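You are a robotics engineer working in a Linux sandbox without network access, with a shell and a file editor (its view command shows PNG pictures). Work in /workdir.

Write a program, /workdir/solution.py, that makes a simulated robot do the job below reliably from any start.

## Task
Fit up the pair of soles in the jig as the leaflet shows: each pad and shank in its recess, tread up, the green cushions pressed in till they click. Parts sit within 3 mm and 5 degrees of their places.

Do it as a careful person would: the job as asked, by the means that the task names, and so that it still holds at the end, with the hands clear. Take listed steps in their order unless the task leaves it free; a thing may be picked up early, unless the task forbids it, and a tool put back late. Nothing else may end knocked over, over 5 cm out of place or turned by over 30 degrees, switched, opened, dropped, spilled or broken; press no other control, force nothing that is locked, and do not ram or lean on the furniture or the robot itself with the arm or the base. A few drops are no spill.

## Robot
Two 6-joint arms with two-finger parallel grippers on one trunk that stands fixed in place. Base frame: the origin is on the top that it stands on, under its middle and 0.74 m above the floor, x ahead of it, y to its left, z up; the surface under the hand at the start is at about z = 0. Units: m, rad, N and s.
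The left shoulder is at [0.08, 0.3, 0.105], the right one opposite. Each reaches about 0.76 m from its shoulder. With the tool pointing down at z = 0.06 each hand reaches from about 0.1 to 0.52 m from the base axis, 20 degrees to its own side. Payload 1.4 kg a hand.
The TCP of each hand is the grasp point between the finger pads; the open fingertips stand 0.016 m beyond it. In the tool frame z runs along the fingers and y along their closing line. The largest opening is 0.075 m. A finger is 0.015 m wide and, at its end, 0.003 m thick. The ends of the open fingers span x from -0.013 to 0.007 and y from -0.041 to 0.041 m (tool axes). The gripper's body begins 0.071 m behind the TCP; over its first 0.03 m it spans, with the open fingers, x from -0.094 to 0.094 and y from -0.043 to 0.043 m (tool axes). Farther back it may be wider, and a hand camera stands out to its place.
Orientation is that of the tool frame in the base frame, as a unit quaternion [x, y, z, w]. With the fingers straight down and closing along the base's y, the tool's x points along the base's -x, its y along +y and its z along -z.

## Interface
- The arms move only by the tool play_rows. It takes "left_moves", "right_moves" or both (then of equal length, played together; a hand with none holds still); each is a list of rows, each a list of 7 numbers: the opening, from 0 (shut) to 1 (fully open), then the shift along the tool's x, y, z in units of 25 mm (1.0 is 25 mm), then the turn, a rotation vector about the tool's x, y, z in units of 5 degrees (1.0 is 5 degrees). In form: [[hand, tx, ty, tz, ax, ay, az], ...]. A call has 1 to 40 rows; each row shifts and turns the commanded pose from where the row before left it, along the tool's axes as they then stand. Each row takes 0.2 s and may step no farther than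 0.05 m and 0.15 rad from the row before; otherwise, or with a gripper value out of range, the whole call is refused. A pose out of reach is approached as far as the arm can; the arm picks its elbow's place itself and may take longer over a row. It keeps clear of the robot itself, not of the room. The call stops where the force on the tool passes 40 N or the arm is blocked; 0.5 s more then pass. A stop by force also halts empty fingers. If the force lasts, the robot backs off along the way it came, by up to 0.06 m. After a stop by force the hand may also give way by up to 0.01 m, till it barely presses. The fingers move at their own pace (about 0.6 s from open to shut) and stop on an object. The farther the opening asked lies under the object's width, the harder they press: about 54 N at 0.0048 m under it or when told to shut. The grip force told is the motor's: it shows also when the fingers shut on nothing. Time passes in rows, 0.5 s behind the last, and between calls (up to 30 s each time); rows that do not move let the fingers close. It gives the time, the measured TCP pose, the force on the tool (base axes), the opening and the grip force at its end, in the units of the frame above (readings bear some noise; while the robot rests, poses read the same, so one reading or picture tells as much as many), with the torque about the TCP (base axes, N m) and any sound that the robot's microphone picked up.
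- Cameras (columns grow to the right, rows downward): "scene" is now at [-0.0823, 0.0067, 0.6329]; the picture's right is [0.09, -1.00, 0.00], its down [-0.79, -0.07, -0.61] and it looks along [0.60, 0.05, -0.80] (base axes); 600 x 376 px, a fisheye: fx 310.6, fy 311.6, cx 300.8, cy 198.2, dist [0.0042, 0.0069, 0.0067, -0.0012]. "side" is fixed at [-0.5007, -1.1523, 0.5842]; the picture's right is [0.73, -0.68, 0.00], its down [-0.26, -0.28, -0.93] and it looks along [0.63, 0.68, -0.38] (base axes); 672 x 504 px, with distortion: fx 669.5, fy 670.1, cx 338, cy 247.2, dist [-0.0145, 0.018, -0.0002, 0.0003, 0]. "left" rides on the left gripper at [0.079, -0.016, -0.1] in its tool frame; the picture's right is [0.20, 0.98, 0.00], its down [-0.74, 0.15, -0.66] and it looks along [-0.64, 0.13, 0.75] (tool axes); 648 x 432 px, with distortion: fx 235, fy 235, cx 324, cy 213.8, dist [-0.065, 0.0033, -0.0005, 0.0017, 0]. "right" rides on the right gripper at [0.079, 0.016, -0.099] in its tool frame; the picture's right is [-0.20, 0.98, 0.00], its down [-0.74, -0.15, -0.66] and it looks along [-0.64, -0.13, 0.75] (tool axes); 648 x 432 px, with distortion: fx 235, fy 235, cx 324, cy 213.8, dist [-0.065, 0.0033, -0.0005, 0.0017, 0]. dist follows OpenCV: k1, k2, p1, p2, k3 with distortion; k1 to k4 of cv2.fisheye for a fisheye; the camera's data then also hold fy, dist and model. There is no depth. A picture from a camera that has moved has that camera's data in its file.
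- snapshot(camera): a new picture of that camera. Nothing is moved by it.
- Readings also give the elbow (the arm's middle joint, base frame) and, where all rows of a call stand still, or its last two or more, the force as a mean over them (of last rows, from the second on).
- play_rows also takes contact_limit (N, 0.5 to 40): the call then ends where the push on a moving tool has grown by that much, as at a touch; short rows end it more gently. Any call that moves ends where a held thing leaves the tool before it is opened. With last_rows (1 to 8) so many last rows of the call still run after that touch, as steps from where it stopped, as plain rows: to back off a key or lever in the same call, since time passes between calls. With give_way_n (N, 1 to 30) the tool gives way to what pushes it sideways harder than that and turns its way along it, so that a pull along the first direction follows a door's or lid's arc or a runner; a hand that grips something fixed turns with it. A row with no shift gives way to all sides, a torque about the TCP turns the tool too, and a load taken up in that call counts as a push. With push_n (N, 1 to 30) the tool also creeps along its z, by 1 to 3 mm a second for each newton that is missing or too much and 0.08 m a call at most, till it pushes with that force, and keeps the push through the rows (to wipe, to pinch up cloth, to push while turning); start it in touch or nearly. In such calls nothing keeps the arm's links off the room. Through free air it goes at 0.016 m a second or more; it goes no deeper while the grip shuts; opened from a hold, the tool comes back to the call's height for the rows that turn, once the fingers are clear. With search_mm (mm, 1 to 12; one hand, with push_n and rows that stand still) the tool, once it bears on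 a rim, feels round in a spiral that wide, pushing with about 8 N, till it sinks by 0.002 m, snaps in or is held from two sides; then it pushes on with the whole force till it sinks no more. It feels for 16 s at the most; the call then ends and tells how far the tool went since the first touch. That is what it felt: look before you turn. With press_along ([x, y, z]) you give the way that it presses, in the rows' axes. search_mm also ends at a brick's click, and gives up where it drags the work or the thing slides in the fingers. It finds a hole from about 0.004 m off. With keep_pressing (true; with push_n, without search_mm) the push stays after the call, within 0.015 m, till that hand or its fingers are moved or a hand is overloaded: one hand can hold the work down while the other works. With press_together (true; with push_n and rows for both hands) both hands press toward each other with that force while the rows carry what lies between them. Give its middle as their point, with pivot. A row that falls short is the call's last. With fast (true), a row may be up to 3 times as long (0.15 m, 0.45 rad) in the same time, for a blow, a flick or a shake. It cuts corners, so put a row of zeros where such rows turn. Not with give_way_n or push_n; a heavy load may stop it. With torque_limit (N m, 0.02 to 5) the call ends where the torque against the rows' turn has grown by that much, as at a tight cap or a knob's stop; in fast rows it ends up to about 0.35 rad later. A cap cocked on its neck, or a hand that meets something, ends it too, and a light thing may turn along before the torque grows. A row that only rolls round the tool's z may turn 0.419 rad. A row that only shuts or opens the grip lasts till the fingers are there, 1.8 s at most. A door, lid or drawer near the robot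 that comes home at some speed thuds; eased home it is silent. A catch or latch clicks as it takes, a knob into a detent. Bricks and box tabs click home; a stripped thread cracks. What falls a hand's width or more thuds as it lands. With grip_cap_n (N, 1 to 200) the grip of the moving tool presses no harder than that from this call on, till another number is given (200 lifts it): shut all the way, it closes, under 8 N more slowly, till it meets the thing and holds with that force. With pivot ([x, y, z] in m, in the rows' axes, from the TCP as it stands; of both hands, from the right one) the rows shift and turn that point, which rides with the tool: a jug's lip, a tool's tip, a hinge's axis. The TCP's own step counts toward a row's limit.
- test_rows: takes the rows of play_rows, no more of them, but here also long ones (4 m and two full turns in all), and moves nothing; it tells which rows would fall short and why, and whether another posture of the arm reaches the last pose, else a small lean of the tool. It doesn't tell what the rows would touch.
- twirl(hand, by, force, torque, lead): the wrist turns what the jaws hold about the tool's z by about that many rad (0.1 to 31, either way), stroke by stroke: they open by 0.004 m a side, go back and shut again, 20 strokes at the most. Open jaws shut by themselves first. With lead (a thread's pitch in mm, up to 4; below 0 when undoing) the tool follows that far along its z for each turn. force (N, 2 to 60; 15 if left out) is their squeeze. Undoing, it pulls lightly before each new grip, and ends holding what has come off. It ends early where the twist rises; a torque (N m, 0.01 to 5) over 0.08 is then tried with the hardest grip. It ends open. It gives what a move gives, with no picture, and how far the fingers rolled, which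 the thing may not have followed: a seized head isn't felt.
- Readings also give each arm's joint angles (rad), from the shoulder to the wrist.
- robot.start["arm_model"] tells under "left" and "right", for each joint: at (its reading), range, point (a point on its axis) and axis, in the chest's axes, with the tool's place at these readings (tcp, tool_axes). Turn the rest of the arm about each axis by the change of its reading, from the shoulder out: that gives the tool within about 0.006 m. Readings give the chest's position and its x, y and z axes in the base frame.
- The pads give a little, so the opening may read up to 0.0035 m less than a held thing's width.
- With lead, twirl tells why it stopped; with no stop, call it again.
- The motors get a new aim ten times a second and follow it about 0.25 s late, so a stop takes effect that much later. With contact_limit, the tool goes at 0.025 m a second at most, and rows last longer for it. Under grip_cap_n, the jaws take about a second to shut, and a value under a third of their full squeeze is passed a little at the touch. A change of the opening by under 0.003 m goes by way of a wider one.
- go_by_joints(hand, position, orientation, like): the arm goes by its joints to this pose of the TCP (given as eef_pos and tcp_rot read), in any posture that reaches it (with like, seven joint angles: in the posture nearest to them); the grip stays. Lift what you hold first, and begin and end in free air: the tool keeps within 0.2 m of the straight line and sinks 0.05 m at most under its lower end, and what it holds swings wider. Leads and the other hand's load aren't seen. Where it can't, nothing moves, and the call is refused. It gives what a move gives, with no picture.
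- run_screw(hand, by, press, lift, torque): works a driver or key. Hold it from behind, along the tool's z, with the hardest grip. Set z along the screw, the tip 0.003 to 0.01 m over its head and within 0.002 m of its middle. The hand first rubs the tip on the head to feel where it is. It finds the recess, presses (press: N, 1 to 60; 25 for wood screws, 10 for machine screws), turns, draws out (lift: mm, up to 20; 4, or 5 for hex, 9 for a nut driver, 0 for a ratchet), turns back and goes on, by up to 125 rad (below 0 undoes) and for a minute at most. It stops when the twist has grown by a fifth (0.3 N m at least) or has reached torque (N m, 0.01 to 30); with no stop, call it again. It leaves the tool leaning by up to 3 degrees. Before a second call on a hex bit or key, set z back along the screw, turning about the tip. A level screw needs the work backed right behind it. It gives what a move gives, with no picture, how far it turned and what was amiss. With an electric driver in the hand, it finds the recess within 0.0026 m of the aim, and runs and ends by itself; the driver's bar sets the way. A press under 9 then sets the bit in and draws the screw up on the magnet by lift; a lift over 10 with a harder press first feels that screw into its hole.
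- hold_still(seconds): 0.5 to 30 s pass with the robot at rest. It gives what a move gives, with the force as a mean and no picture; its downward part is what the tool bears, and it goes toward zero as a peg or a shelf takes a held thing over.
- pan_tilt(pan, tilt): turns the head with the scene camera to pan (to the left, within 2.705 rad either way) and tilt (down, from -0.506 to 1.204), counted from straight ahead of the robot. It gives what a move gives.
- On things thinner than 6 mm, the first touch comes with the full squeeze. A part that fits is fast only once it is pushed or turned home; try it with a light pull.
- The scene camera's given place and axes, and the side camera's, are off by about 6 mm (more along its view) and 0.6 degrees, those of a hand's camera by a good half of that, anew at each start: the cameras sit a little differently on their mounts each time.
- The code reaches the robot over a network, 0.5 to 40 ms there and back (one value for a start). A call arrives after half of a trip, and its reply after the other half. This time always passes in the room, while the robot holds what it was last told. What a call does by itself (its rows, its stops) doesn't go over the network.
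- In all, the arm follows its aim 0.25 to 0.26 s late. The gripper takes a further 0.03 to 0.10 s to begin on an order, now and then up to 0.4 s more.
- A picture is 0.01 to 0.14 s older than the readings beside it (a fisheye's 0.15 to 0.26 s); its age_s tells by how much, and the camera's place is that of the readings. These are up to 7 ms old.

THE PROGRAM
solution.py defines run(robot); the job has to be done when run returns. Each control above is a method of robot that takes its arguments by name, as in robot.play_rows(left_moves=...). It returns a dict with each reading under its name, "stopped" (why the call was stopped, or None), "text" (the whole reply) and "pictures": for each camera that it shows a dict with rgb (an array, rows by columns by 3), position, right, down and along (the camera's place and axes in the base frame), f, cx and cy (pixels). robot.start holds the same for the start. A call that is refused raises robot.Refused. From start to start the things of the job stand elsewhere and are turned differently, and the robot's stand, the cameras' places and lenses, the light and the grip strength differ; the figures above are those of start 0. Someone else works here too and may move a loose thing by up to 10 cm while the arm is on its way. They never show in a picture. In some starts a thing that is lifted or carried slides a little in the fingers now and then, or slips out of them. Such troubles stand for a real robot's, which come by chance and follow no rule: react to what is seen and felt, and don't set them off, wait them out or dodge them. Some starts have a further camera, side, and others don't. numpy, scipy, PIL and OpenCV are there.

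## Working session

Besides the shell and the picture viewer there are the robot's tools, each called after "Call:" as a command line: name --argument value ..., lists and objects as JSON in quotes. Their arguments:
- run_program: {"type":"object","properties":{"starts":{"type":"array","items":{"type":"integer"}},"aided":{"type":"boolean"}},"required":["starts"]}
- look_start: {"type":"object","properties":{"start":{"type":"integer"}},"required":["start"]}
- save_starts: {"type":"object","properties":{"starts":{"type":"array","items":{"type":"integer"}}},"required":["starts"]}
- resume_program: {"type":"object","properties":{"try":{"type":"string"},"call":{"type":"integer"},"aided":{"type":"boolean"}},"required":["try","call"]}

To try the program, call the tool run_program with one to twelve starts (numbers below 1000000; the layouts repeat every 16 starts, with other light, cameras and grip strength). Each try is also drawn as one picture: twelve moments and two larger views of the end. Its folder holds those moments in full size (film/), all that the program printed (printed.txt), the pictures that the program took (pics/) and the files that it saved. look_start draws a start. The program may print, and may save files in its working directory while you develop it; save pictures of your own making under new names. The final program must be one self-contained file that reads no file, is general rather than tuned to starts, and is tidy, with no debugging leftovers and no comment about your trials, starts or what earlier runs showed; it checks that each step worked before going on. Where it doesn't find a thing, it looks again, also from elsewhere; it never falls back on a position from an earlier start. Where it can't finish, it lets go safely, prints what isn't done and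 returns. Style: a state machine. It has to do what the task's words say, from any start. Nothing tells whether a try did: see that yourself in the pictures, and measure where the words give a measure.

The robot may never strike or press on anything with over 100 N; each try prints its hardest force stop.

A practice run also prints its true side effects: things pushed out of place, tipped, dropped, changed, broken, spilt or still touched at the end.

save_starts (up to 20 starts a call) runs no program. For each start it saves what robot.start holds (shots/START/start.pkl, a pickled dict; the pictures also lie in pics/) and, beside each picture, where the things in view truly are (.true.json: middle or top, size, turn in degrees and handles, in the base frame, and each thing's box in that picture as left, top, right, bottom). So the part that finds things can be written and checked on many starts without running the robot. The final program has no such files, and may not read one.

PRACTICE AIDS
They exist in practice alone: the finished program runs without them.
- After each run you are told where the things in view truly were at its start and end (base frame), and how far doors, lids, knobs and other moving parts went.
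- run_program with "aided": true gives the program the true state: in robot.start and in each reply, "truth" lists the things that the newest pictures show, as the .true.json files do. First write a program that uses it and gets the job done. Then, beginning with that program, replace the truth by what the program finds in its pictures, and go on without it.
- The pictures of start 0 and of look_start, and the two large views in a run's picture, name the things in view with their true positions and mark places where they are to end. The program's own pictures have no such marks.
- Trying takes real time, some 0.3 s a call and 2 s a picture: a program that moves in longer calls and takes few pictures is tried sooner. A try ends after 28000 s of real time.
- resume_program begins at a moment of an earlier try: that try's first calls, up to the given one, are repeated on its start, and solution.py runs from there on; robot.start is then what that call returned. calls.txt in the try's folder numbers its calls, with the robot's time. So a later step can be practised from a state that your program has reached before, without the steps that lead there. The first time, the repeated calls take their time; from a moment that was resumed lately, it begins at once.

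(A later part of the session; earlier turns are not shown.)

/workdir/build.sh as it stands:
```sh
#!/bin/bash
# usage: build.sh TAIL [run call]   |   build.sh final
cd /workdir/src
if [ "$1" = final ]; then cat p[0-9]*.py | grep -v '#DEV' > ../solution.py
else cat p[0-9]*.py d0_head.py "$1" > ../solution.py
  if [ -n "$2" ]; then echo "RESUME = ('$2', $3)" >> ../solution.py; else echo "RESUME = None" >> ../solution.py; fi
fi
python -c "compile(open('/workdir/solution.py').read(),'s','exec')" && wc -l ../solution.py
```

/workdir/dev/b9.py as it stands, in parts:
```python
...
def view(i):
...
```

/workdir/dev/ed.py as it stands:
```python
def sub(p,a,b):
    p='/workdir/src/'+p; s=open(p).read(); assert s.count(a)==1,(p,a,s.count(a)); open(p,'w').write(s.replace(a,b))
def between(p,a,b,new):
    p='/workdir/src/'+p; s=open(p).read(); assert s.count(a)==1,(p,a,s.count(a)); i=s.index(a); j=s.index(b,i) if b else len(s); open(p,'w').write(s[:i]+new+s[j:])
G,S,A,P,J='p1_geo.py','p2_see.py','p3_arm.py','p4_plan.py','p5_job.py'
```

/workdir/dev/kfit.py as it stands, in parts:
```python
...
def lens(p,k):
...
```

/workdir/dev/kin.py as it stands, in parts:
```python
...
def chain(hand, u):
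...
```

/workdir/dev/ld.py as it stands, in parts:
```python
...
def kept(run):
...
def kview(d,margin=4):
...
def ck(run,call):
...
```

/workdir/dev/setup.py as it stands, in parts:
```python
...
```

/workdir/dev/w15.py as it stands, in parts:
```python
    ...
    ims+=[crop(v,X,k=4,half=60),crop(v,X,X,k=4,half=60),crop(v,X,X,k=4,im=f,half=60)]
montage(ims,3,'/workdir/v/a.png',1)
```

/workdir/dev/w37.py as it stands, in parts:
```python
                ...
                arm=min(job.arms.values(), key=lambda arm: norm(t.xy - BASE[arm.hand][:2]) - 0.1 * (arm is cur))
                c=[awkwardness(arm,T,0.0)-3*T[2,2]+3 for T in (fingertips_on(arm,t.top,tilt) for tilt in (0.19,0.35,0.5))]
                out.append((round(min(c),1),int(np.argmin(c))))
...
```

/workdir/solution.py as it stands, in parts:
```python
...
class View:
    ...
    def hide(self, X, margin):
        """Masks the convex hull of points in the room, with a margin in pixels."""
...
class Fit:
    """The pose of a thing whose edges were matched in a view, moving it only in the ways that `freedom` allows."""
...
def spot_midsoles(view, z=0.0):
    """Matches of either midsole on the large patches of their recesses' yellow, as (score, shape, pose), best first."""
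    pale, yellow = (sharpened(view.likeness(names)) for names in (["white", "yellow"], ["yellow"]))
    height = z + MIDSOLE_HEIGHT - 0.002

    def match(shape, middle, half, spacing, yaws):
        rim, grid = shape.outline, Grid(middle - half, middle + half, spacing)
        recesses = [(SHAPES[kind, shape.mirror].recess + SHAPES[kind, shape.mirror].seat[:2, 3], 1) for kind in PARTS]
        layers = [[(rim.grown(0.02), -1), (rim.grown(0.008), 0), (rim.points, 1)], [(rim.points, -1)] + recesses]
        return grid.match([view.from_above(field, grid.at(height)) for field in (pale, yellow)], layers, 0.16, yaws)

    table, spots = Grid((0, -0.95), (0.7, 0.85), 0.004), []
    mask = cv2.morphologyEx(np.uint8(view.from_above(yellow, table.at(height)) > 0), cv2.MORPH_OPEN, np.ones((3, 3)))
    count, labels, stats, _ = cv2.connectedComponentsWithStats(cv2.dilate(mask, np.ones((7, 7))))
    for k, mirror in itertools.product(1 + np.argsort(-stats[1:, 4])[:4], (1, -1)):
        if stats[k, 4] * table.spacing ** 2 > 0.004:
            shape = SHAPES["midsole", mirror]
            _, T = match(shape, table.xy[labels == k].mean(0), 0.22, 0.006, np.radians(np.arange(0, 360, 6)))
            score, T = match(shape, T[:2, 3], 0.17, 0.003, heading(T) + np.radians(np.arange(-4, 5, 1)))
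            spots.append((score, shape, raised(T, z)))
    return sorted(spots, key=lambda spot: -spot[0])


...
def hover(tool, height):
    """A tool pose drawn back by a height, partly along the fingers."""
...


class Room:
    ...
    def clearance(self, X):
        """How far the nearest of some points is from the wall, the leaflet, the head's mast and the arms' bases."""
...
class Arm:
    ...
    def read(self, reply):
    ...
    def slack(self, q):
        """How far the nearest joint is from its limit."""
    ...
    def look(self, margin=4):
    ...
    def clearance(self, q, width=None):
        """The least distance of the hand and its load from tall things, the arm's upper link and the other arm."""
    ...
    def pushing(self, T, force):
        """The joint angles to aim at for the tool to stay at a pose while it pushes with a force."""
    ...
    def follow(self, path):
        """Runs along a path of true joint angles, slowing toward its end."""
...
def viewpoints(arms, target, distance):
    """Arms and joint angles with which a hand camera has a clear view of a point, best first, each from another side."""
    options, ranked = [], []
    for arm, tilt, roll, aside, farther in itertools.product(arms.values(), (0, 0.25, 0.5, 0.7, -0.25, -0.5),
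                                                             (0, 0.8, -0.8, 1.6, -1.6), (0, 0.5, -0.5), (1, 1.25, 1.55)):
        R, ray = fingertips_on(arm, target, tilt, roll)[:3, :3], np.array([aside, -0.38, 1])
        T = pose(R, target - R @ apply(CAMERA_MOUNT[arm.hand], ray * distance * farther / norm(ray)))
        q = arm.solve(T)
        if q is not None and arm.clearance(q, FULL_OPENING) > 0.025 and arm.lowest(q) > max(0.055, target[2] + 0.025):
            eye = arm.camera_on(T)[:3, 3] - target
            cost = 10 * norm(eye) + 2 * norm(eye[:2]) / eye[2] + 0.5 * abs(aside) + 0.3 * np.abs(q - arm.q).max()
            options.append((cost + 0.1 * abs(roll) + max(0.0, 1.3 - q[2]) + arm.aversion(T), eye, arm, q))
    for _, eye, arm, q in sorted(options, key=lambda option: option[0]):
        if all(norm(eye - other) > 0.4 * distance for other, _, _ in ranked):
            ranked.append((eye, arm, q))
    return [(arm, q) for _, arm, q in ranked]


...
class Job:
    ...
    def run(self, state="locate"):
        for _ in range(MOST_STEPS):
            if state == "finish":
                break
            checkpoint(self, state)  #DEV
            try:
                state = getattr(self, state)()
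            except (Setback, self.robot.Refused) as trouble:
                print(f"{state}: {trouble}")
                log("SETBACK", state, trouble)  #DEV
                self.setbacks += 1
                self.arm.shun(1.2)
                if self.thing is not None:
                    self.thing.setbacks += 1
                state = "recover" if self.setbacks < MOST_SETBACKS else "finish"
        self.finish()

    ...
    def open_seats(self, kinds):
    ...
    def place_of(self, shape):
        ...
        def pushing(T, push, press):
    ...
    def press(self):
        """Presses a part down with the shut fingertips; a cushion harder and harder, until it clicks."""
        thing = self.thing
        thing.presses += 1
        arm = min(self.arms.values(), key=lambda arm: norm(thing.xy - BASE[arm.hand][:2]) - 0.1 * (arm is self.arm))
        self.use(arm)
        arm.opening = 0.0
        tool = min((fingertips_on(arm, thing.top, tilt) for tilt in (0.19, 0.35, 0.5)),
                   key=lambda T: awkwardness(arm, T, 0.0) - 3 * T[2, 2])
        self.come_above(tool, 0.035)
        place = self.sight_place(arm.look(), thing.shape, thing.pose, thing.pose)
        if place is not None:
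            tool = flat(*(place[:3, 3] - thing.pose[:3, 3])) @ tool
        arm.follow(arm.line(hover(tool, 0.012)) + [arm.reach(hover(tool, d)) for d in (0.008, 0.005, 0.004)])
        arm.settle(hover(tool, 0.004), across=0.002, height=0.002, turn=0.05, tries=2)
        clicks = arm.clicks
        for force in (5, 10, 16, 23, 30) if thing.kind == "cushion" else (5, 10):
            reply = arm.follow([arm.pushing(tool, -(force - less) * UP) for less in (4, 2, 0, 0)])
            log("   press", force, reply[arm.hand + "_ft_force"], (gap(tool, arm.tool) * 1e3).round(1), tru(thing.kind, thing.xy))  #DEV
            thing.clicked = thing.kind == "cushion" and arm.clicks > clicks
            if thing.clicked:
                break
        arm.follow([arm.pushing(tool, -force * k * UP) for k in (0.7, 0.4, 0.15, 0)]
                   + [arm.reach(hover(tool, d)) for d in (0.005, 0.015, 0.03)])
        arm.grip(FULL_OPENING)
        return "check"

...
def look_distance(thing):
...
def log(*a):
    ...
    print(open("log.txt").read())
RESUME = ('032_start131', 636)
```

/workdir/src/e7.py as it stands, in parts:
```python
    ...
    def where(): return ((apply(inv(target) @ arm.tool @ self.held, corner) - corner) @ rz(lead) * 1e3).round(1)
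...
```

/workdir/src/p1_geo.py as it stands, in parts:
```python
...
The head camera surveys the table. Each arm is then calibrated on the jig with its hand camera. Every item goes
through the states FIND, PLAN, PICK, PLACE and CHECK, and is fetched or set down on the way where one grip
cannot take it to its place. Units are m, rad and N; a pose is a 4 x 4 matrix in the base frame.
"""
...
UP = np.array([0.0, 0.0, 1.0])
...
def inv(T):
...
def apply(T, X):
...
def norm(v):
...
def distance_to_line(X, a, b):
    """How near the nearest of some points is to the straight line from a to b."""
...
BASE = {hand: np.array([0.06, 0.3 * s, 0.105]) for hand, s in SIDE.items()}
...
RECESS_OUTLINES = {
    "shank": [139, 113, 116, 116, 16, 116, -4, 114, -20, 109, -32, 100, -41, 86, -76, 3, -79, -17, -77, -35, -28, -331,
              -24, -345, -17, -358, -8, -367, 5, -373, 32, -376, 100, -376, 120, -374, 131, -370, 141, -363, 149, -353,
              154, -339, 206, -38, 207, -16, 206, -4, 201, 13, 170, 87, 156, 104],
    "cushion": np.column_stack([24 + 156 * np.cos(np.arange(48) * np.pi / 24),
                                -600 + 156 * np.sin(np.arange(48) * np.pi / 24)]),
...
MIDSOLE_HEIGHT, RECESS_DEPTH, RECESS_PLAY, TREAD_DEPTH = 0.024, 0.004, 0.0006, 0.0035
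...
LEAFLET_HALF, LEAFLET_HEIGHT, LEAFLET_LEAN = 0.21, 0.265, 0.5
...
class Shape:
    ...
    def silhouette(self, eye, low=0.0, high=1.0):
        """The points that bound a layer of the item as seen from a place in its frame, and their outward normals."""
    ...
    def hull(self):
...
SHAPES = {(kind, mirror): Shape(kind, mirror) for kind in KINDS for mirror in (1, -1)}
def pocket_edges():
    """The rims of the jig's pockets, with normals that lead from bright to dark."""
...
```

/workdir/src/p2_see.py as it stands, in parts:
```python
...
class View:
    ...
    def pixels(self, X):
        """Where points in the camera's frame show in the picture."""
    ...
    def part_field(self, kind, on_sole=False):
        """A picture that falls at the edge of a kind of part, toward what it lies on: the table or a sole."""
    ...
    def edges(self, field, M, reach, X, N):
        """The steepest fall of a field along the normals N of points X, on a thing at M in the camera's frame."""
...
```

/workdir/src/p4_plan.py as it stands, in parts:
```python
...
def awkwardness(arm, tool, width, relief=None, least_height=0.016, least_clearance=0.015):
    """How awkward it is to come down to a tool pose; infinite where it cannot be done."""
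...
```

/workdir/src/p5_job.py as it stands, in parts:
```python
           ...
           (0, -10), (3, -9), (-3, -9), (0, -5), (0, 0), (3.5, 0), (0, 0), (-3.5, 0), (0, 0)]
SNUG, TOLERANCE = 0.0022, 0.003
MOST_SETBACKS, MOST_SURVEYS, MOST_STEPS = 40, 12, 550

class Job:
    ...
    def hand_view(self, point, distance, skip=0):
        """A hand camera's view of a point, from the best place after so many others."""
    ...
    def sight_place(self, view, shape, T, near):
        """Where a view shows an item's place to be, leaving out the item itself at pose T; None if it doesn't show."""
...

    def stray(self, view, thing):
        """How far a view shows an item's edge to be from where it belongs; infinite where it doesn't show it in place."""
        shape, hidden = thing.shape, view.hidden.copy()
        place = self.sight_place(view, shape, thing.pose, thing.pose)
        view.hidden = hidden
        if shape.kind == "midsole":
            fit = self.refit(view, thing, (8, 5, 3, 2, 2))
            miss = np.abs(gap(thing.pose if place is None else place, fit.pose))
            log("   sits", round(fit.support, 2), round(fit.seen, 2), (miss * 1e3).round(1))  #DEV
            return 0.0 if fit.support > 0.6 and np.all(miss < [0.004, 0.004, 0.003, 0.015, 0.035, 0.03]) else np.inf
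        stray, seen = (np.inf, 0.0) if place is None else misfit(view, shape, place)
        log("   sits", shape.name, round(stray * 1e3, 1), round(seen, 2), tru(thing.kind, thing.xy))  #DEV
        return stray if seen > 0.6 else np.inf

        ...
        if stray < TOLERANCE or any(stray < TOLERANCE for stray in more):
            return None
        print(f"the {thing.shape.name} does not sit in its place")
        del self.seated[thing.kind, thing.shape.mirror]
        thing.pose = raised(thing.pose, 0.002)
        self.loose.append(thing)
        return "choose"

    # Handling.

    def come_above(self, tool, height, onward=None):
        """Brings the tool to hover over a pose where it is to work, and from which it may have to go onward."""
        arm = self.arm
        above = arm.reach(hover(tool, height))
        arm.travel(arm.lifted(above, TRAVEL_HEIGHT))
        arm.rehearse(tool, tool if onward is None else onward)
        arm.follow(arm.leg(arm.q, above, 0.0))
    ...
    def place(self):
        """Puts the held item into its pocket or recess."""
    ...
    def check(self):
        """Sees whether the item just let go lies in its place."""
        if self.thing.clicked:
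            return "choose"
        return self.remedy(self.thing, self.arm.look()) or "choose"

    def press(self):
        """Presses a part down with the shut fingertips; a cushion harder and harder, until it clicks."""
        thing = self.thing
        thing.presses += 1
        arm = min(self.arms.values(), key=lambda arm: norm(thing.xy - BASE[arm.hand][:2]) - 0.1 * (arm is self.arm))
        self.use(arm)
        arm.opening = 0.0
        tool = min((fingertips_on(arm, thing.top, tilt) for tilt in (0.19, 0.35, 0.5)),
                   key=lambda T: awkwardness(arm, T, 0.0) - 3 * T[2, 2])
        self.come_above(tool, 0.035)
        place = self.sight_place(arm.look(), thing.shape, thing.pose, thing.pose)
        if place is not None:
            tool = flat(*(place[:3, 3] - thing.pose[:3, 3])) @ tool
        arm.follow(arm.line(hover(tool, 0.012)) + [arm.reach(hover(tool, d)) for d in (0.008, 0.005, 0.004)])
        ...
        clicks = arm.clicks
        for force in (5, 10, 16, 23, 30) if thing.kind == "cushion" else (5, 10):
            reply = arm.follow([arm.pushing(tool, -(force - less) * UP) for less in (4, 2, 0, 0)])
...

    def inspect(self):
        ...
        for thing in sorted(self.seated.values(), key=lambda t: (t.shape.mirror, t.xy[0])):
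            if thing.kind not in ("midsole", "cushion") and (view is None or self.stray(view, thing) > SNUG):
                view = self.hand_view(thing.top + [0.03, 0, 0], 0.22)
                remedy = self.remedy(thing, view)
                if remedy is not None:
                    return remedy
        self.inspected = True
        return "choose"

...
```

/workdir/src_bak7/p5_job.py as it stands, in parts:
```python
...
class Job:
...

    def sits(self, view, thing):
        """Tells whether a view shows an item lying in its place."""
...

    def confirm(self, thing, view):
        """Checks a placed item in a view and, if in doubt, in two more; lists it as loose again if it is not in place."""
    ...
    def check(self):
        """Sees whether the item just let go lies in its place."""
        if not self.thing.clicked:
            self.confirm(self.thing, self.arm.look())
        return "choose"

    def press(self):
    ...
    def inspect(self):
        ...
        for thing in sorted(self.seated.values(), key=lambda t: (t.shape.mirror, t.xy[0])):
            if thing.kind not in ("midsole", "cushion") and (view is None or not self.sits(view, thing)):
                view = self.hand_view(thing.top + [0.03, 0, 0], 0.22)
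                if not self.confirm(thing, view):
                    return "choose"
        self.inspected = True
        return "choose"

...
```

```bash
cd /workdir/dev; python - <<'E'
from ed import *
sub(J,'awkwardness(arm, T, 0.0) - 3 * T[2, 2])','awkwardness(arm, T, 0.0) + 4 * T[2, 2])')
E
sed -i 's/-3\*T\[2,2\]+3/+4*T[2,2]+4/' w37.py; python w37.py
cat > w38.py <<'E'
from ld import *
import ld
d=kept('033_start131')[1]; view=kview(d)
job,_=ck('032_start131',636); thing=job.thing; shape=thing.shape
hidden=view.hidden.copy(); seat=job.sight_place(view,shape,thing.pose,thing.pose); view.hidden=hidden
M = inv(view.place) @ seat; eye = inv(M)[:3, 3]
X, N = shape.silhouette(eye, RECESS_DEPTH); uv = view.pixels(apply(M, X))
reach = max(3, int(0.006 * view.lens["f"] / norm(eye)))
F=view.part_field(shape.kind, True)
found, normal, strength, shown = view.edges(F, M, reach, X, N)
k=6; u0,v0=(uv.min(0)-25).astype(int); u1,v1=(uv.max(0)+25).astype(int)
ims=[]
for im in (np.array(view.lens['rgb']),np.uint8(np.dstack([F]*3)*127+128)):
    im=cv2.resize(im[v0:v1,u0:u1],None,fx=k,fy=k,interpolation=cv2.INTER_CUBIC)
    for P,c in ((uv,(255,0,255)),(found,(0,255,255))):
        for u,v in P: cv2.circle(im,(int((u-u0+.5)*k),int((v-v0+.5)*k)),2,c,-1)
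    ims.append(im)
cv2.imwrite('/workdir/v/a.png',np.hstack(ims)[...,::-1])
E
python w38.py
```

```text
-0.27 (np.float64(0.9), 0) [0, 0, 0, 0, 0, 0, 0, 0, 0, 0, 0, 0, 0, 0, 0, 0, 0, 0, 0, 0, 0, 0, 0, 0]
-0.17 (np.float64(0.5), 0) [0, 0, 0, 0, 0, 0, 0, 0, 0, 0, 1, 1, 0, 0, 0, 0, 0, 0, 0, 0, 0, 0, 0, 0]
-0.07 (np.float64(0.7), 2) [0, 0, 0, 0, 0, 0, 0, 0, 1, 1, 2, 2, 0, 0, 2, 1, 0, 0, 1, 1, 0, 0, 0, 0]
0.03 (np.float64(1.1), 2) [1, 0, 0, 0, 0, 0, 0, 0, 2, 2, 1, 2, 1, 1, 1, 2, 2, 1, 0, 0, 0, 0, 0, 0]
0.13 (np.float64(1.0), 2) [0, 1, 0, 0, 0, 0, 0, 0, 1, 2, 0, 0, 0, 0, 0, 0, 1, 2, 0, 0, 0, 0, 0, 0]
   place 0.97 0.3 [-1.1  0.1  0.7  0.4 -0.   2.5]
```

View /workdir/v/a.png

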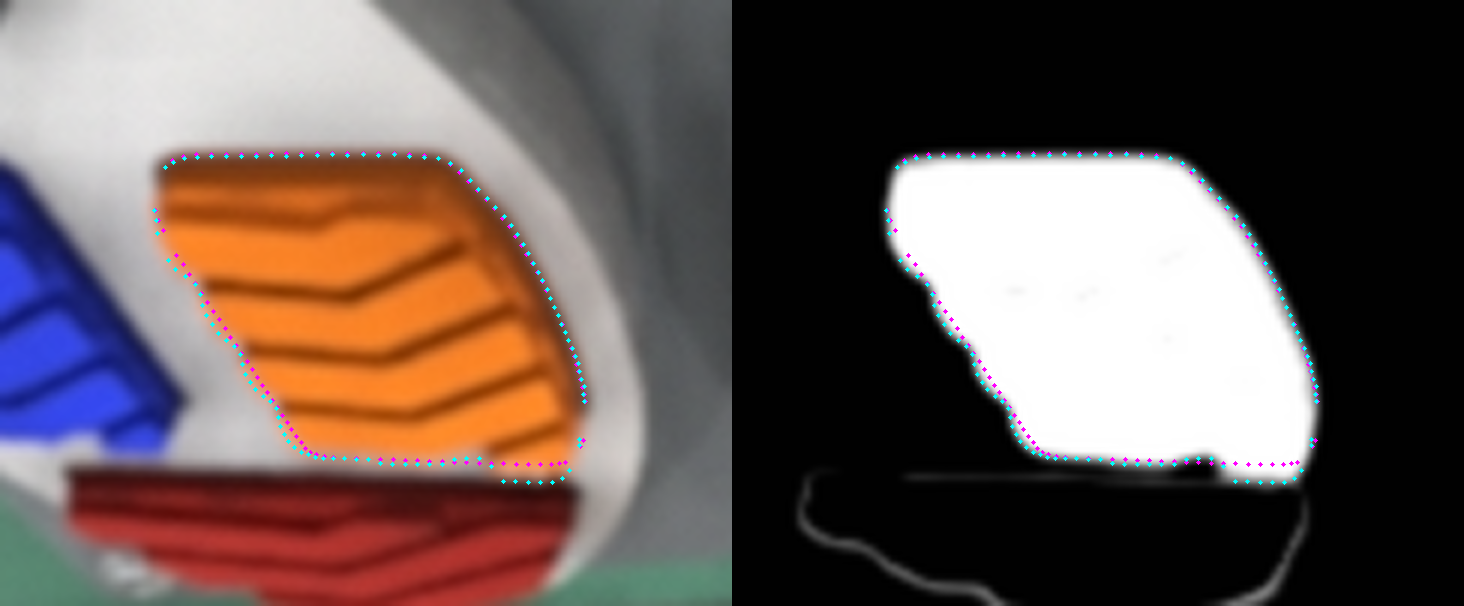

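```bash
cd /workdir/dev; python - <<'E'
from ed import *
old=open('/workdir/src_bak7/p5_job.py').read()
i=old.index('    def sits(self, view, thing):'); j=old.index('    # Handling.')
between(J,'    def stray(self, view, thing):','    # Handling.',old[i:j])
sub(J,'SNUG, TOLERANCE = 0.0022, 0.003\n','')
sub(J,'''        if self.thing.clicked:
            return "choose"
        return self.remedy(self.thing, self.arm.look()) or "choose"
''','''        if not self.thing.clicked:
            self.confirm(self.thing, self.arm.look())
        return "choose"
''')
sub(J,'''            if thing.kind not in ("midsole", "cushion") and (view is None or self.stray(view, thing) > SNUG):
                view = self.hand_view(thing.top + [0.03, 0, 0], 0.22)
                remedy = self.remedy(thing, view)
                if remedy is not None:
                    return remedy
''','''            if thing.kind not in ("midsole", "cushion") and (view is None or not self.sits(view, thing)):
                view = self.hand_view(thing.top + [0.03, 0, 0], 0.22)
                if not self.confirm(thing, view):
                    return "choose"
''')
sub(J,'if thing.kind == "cushion" else (5, 10):','if thing.kind == "cushion" else (6, 12):')
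sub(J,'"""Sees whether the item just let go lies in its place."""','"""Sees whether the item just put in lies in its place."""')
E
cd ..; ./build.sh final; awk 'length>120' solution.py | wc -l; awk 'length>125 {print FILENAME": "FNR": "length}' solution.py; grep -n "log(\|keep(\|note(\|tru(\|TAG\|checkpoint\|record(" solution.py | grep -v "np.log(" | head
```

```text
2106 ../solution.py
20
solution.py: 601: 129
solution.py: 1043: 126
solution.py: 1699: 127
346:# Colours as log(R/G), log(B/G) and a range of log brightness, in a picture balanced on the table's green.
1478:STAGES = (("midsole",), ("shank",), ("cushion",), ("heel pad", "inner pad", "outer pad", "toe pad"))
1519:        return next(([seat.kind for seat in self.open_seats(stage)] for stage in STAGES if self.open_seats(stage)), [])
```

```bash
cd /workdir/src; grep -v '#DEV' -n p[0-9]*.py | awk -F: '{s=$0; sub(/^[^:]*:[^:]*:/,"",s); if (length(s)>120) print $1":"$2": "s}'; python - <<'E'
import ast,re
src=open('/workdir/solution.py').read(); t=ast.parse(src)
names=set()
for n in ast.walk(t):
    if isinstance(n,(ast.FunctionDef,ast.ClassDef)): names.add(n.name)
    if isinstance(n,ast.Name) and isinstance(n.ctx,ast.Store): names.add(n.id)
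    if isinstance(n,ast.Attribute) and isinstance(n.ctx,ast.Store): names.add(n.attr)
    if isinstance(n,ast.arg): names.add(n.arg)
print([n for n in names if len(re.findall(r'\b'+n+r'\b',src))<2])
for f in ast.walk(t):
    if isinstance(f,ast.FunctionDef):
        st={n.id for n in ast.walk(f) if isinstance(n,ast.Name) and isinstance(n.ctx,ast.Store)}|{a.arg for a in f.args.args}
        ld={n.id for n in ast.walk(f) if isinstance(n,ast.Name) and isinstance(n.ctx,ast.Load)}
        u=st-ld-{'_','self'}
        if u: print(f.name,u)
E
```

```text
p1_geo.py:185:     return np.vstack([corners[k] + n / density * (corners[k + 1] - corners[k]) for k in range(3) for n in range(density)])
p1_geo.py:203:     "toe pad": [-365, 1012, -368, 990, -362, 971, -347, 958, -322, 948, 283, 803, 301, 802, 315, 806, 328, 817, 334, 830,
p1_geo.py:209:                   -64, 333, -59, 365, -59, 715, -61, 740, -68, 756, -82, 769, -103, 777, -324, 832, -365, 840, -380, 839],
p2_see.py:257:     count, labels, stats, _ = cv2.connectedComponentsWithStats(cv2.morphologyEx(np.uint8(mask), cv2.MORPH_OPEN, np.ones((3, 3))))
p3_arm.py:40:             gaps.append(np.max([np.abs(x) - LEAFLET_HALF - 0.005, 0.85 * (LEAFLET_LEAN * z - y), z - LEAFLET_HEIGHT], 0))
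p3_arm.py:152:                    distance_to_line(X, shoulder, elbow) - 0.035, norm(X[:, :2] - BASE[self.hand][:2] * [1, -1]).min() - 0.08,
p3_arm.py:292:         poses = [hover(first, 0.03)] + [shift @ tool for tool in (first, last) for shift in shifts] + [hover(last, 0.03)]
p3_arm.py:372:             extra += [way > 0, way < 0] * np.clip(np.where(short > 0.8 * np.abs(change), short + 0.001, short), -0.004, 0.004)
p4_plan.py:10:     It is missing from when a close look failed to make it out until it is spotted again; till then it is only an obstacle.
p4_plan.py:67:         for spot in spots[np.argsort(norm(spots[:, :2] - start) + norm(spots[:, :2] - goal) + np.abs(spots[:, 0] - 0.3))]:
p4_plan.py:144:         if merit > 0 and all(q is not None and arm.slack(q) > 0.01 and arm.clearance(q, width) > 0.008 for q in postures):
p4_plan.py:224:                for tilt in (0.19, -0.2, -0.45, 0.45, 0.7, 0.8, 0.87, 0.93) for roll in (0, 0.8, -0.8, 1.57, -1.57, 1.8, -1.8)
p4_plan.py:249:     """Arms and joint angles with which a hand camera has a clear view of a point, best first, each from another side."""
p4_plan.py:252:                                                              (0, 0.8, -0.8, 1.6, -1.6), (0, 0.5, -0.5), (1, 1.25, 1.55)):
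p5_job.py:153:                 view.hide(apply(thing.pose, SHAPES[thing.kind, 1].hull() if thing.shape is None else thing.shape.hull()), 4)
p5_job.py:237:         """Checks a placed item in a view and, if in doubt, in two more; lists it as loose again if it is not in place."""
p5_job.py:238:         if self.sits(view, thing) or any(self.sits(self.hand_view(thing.top, look_distance(thing), k), thing) for k in (0, 1)):
p5_job.py:382:         fit = Fit(view, view.rgb[..., 0], seen_at, pocket_edges(), (4, 3, 2, 2), (0.01, 0.01, 0.006, 0.003, 0.003, 0.03), 4)
p5_job.py:451:             thing.shape = min(self.open_seats([thing.kind]), key=lambda shape: norm(self.place_of(shape)[:2, 3] - thing.xy))
p5_job.py:649:         undone += [f"{t.shape.name} not clicked in" for t in self.seated.values() if t.kind == "cushion" and not t.clicked]
[]
spot_midsoles {'count'}
press {'reply'}
```

```bash
cd /workdir/dev; python - <<'E'
from ed import *
import re, textwrap
sub(G,'''    return np.vstack([corners[k] + n / density * (corners[k + 1] - corners[k]) for k in range(3) for n in range(density)])''',
'''    return np.vstack([corners[k] + n / density * (corners[k + 1] - corners[k])
                      for k in range(3) for n in range(density)])''')
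# rewrap the outlines
s=open('/workdir/src/'+G).read()
def rewrap(m):
    head=m[1]; nums=re.findall(r'-?\d+',m[2]); pairs=[f'{a}, {b},' for a,b in zip(nums[::2],nums[1::2])]
    lines=[]; cur=head
    for p in pairs:
        if len(cur)+len(p)+2>119: lines.append(cur.rstrip()); cur=' '*len(head)
        cur+=p+' '
    lines.append(cur.rstrip()[:-1]); return '\n'.join(lines)+']'
s=re.sub(r'(    "(?:toe pad|inner pad|outer pad|heel pad|shank)": \[)((?:-?\d+,\s*){20,}-?\d+)\]',rewrap,s)
open('/workdir/src/'+G,'w').write(s)
sub(S,'''    count, labels, stats, _ = cv2.connectedComponentsWithStats(cv2.morphologyEx(np.uint8(mask), cv2.MORPH_OPEN, np.ones((3, 3))))
''','''    mask = cv2.morphologyEx(np.uint8(mask), cv2.MORPH_OPEN, np.ones((3, 3)))
    count, labels, stats, _ = cv2.connectedComponentsWithStats(mask)
''')
sub(S,'''    count, labels, stats, _ = cv2.connectedComponentsWithStats(cv2.dilate(mask''','''    _, labels, stats, _ = cv2.connectedComponentsWithStats(cv2.dilate(mask''')
sub(A,'''            gaps.append(np.max([np.abs(x) - LEAFLET_HALF - 0.005, 0.85 * (LEAFLET_LEAN * z - y), z - LEAFLET_HEIGHT], 0))
''','''            beside, before, above = np.abs(x) - LEAFLET_HALF - 0.005, 0.85 * (LEAFLET_LEAN * z - y), z - LEAFLET_HEIGHT
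            gaps.append(np.max([beside, before, above], 0))
''')
sub(A,'''                   distance_to_line(X, shoulder, elbow) - 0.035, norm(X[:, :2] - BASE[self.hand][:2] * [1, -1]).min() - 0.08,
''','''                   distance_to_line(X, shoulder, elbow) - 0.035,
                   norm(X[:, :2] - BASE[self.hand][:2] * [1, -1]).min() - 0.08,
''')
sub(A,'''        poses = [hover(first, 0.03)] + [shift @ tool for tool in (first, last) for shift in shifts] + [hover(last, 0.03)]
''','''        poses = [hover(first, 0.03), *(shift @ tool for tool in (first, last) for shift in shifts), hover(last, 0.03)]
''')
sub(A,'''            extra += [way > 0, way < 0] * np.clip(np.where(short > 0.8 * np.abs(change), short + 0.001, short), -0.004, 0.004)
''','''            stuck = short > 0.8 * np.abs(change)
            extra += [way > 0, way < 0] * np.clip(short + 0.001 * stuck, -0.004, 0.004)
''')
sub(P,'''    It is missing from when a close look failed to make it out until it is spotted again; till then it is only an obstacle.
''','''    It is missing, and counts only as an obstacle, from when a close look fails to make it out until it is seen again.
''')
sub(P,'''        for spot in spots[np.argsort(norm(spots[:, :2] - start) + norm(spots[:, :2] - goal) + np.abs(spots[:, 0] - 0.3))]:
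''','''        detours = norm(spots[:, :2] - start) + norm(spots[:, :2] - goal) + np.abs(spots[:, 0] - 0.3)
        for spot in spots[np.argsort(detours)]:
''')
sub(P,'''        if merit > 0 and all(q is not None and arm.slack(q) > 0.01 and arm.clearance(q, width) > 0.008 for q in postures):
''','''        possible = (q is not None and arm.slack(q) > 0.01 and arm.clearance(q, width) > 0.008 for q in postures)
        if merit > 0 and all(possible):
''')
sub(P,'''               for tilt in (0.19, -0.2, -0.45, 0.45, 0.7, 0.8, 0.87, 0.93) for roll in (0, 0.8, -0.8, 1.57, -1.57, 1.8, -1.8)
''','''               for tilt in (0.19, -0.2, -0.45, 0.45, 0.7, 0.8, 0.87, 0.93)
               for roll in (0, 0.8, -0.8, 1.57, -1.57, 1.8, -1.8)
''')
sub(P,'''"""Arms and joint angles with which a hand camera has a clear view of a point, best first, each from another side."""''',
'''"""Arms and joint angles that give a hand camera a clear view of a point, best first, each from another side."""''')
sub(P,'''    for arm, tilt, roll, aside, farther in itertools.product(arms.values(), (0, 0.25, 0.5, 0.7, -0.25, -0.5),
                                                             (0, 0.8, -0.8, 1.6, -1.6), (0, 0.5, -0.5), (1, 1.25, 1.55)):
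''','''    tilts, rolls = (0, 0.25, 0.5, 0.7, -0.25, -0.5), (0, 0.8, -0.8, 1.6, -1.6)
    for arm, tilt, roll, aside, farther in itertools.product(arms.values(), tilts, rolls, (0, 0.5, -0.5),
                                                             (1, 1.25, 1.55)):
''')
sub(J,'''                view.hide(apply(thing.pose, SHAPES[thing.kind, 1].hull() if thing.shape is None else thing.shape.hull()), 4)
''','''                view.hide(apply(thing.pose, (thing.shape or SHAPES[thing.kind, 1]).hull()), 4)
''')
sub(J,'''        """Checks a placed item in a view and, if in doubt, in two more; lists it as loose again if it is not in place."""
        if self.sits(view, thing) or any(self.sits(self.hand_view(thing.top, look_distance(thing), k), thing) for k in (0, 1)):
''','''        """Checks a placed item in a view and, if in doubt, in two more; lists it as loose if it is not in place."""
        more = (self.hand_view(thing.top, look_distance(thing), k) for k in (0, 1))
        if any(self.sits(each, thing) for each in itertools.chain([view], more)):
''')
sub(J,'''        fit = Fit(view, view.rgb[..., 0], seen_at, pocket_edges(), (4, 3, 2, 2), (0.01, 0.01, 0.006, 0.003, 0.003, 0.03), 4)
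''','''        freedom = (0.01, 0.01, 0.006, 0.003, 0.003, 0.03)
        fit = Fit(view, view.rgb[..., 0], seen_at, pocket_edges(), (4, 3, 2, 2), freedom, 4)
''')
sub(J,'''            thing.shape = min(self.open_seats([thing.kind]), key=lambda shape: norm(self.place_of(shape)[:2, 3] - thing.xy))
''','''            seats = self.open_seats([thing.kind])
            thing.shape = min(seats, key=lambda shape: norm(self.place_of(shape)[:2, 3] - thing.xy))
''')
sub(J,'''        undone += [f"{t.shape.name} not clicked in" for t in self.seated.values() if t.kind == "cushion" and not t.clicked]
''','''        undone += [f"{thing.shape.name} not clicked in" for thing in self.seated.values()
                   if thing.kind == "cushion" and not thing.clicked]
''')
sub(J,'''            reply = arm.follow([arm.pushing(tool, -(force - less) * UP) for less in (4, 2, 0, 0)])
            log("   press", force, reply[arm.hand''','''            arm.follow([arm.pushing(tool, -(force - less) * UP) for less in (4, 2, 0, 0)])
            log("   press", force, arm.reply[arm.hand''')
sub(J,'''            except (Setback, self.robot.Refused) as trouble:
                print(f"{state}: {trouble}")''','''            except (Setback, ValueError, self.robot.Refused) as trouble:
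                print(f"{state}: {trouble}")''')
sub(J,'''            except (Setback, self.robot.Refused) as trouble:
                print(f"finish: {trouble}")''','''            except (Setback, ValueError, self.robot.Refused) as trouble:
                print(f"finish: {trouble}")''')
sub(G,'''through the states FIND, PLAN, PICK, PLACE and CHECK, and is fetched or set down on the way where one grip
cannot take it to its place.''','''through the states find, plan, pick, place, press and check, and is fetched or set down on the way where one grip
cannot take it to its place.''')
E
cd ..; ./build.sh final; awk 'length>120' solution.py; sed -n 1,12p solution.py; sed -n '/^RECESS_OUTLINES/,/^GRIPS/p' solution.py; python - <<'E'
import importlib.util,numpy as np,sys
sp=importlib.util.spec_from_file_location('a','/workdir/solution.py'); a=importlib.util.module_from_spec(sp); sp.loader.exec_module(a)
g={}; exec(open('/workdir/src_bak7/p1_geo.py').read(),g)
print(all(np.array_equal(a.RECESS_OUTLINES[k],g['RECESS_OUTLINES'][k]) for k in a.PARTS))
E
grep -c "" src/p*.py
```

```text
2120 ../solution.py
"""Fits up a pair of soles in their jig: midsoles, then shanks and cushions, then pads.

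The head camera surveys the table. Each arm is then calibrated on the jig with its hand camera. Every item goes
through the states find, plan, pick, place, press and check, and is fetched or set down on the way where one grip
cannot take it to its place. Units are m, rad and N; a pose is a 4 x 4 matrix in the base frame.
"""
import itertools

import cv2
import numpy as np
from scipy.interpolate import CubicSpline
from scipy.ndimage import map_coordinates, median_filter
RECESS_OUTLINES = {
    "shank": [139, 113, 116, 116, 16, 116, -4, 114, -20, 109, -32, 100, -41, 86, -76, 3, -79, -17, -77, -35,
              -28, -331, -24, -345, -17, -358, -8, -367, 5, -373, 32, -376, 100, -376, 120, -374, 131, -370,
              141, -363, 149, -353, 154, -339, 206, -38, 207, -16, 206, -4, 201, 13, 170, 87, 156, 104],
    "cushion": np.column_stack([24 + 156 * np.cos(np.arange(48) * np.pi / 24),
                                -600 + 156 * np.sin(np.arange(48) * np.pi / 24)]),
    "toe pad": [-365, 1012, -368, 990, -362, 971, -347, 958, -322, 948, 283, 803, 301, 802, 315, 806, 328, 817,
                334, 830, 336, 845, 333, 862, 317, 899, 289, 952, 245, 1022, 217, 1059, 182, 1099, 131, 1150,
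                65, 1199, 14, 1226, -40, 1245, -60, 1249, -85, 1251, -132, 1247, -154, 1242, -180, 1232, -221, 1209,
                -263, 1173, -303, 1126, -338, 1071],
    "inner pad": [-392, 834, -399, 828, -407, 818, -411, 806, -414, 789, -418, 707, -415, 629, -408, 552, -396, 483,
                  -383, 440, -363, 387, -354, 375, -345, 367, -309, 355, -120, 309, -97, 308, -81, 313, -71, 321,
                  -64, 333, -59, 365, -59, 715, -61, 740, -68, 756, -82, 769, -103, 777, -324, 832, -365, 840,
                  -380, 839],
    "outer pad": [93, 718, 82, 709, 74, 696, 71, 681, 69, 657, 69, 311, 70, 294, 75, 280, 82, 270, 91, 262, 124, 250,
                  324, 203, 343, 202, 360, 207, 374, 220, 385, 248, 408, 368, 417, 450, 417, 480, 413, 545, 404, 614,
                  396, 640, 388, 650, 381, 657, 358, 666, 129, 721, 110, 723],
    "heel pad": [342, -912, 337, -898, 326, -885, 313, -878, 296, -875, -256, -874, -268, -877, -279, -883,
                 -289, -893, -295, -905, -298, -927, -296, -984, -284, -1043, -272, -1073, -259, -1098, -243, -1123,
                 -222, -1148, -179, -1186, -152, -1204, -121, -1220, -96, -1230, -55, -1242, -26, -1248, 12, -1251,
                 69, -1248, 104, -1242, 142, -1230, 192, -1208, 238, -1177, 262, -1155, 278, -1137, 297, -1113,
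                 313, -1085, 332, -1036, 342, -977, 344, -932]}
# Grips on the left sole's items: a point on the closing line and that line's direction, in the sole's frame.
GRIPS = {"midsole": [(0.007, -0.0235, 0.0)],
True
src/p1_geo.py:346
src/p2_see.py:341
src/p3_arm.py:542
src/p4_plan.py:269
src/p5_job.py:663
```

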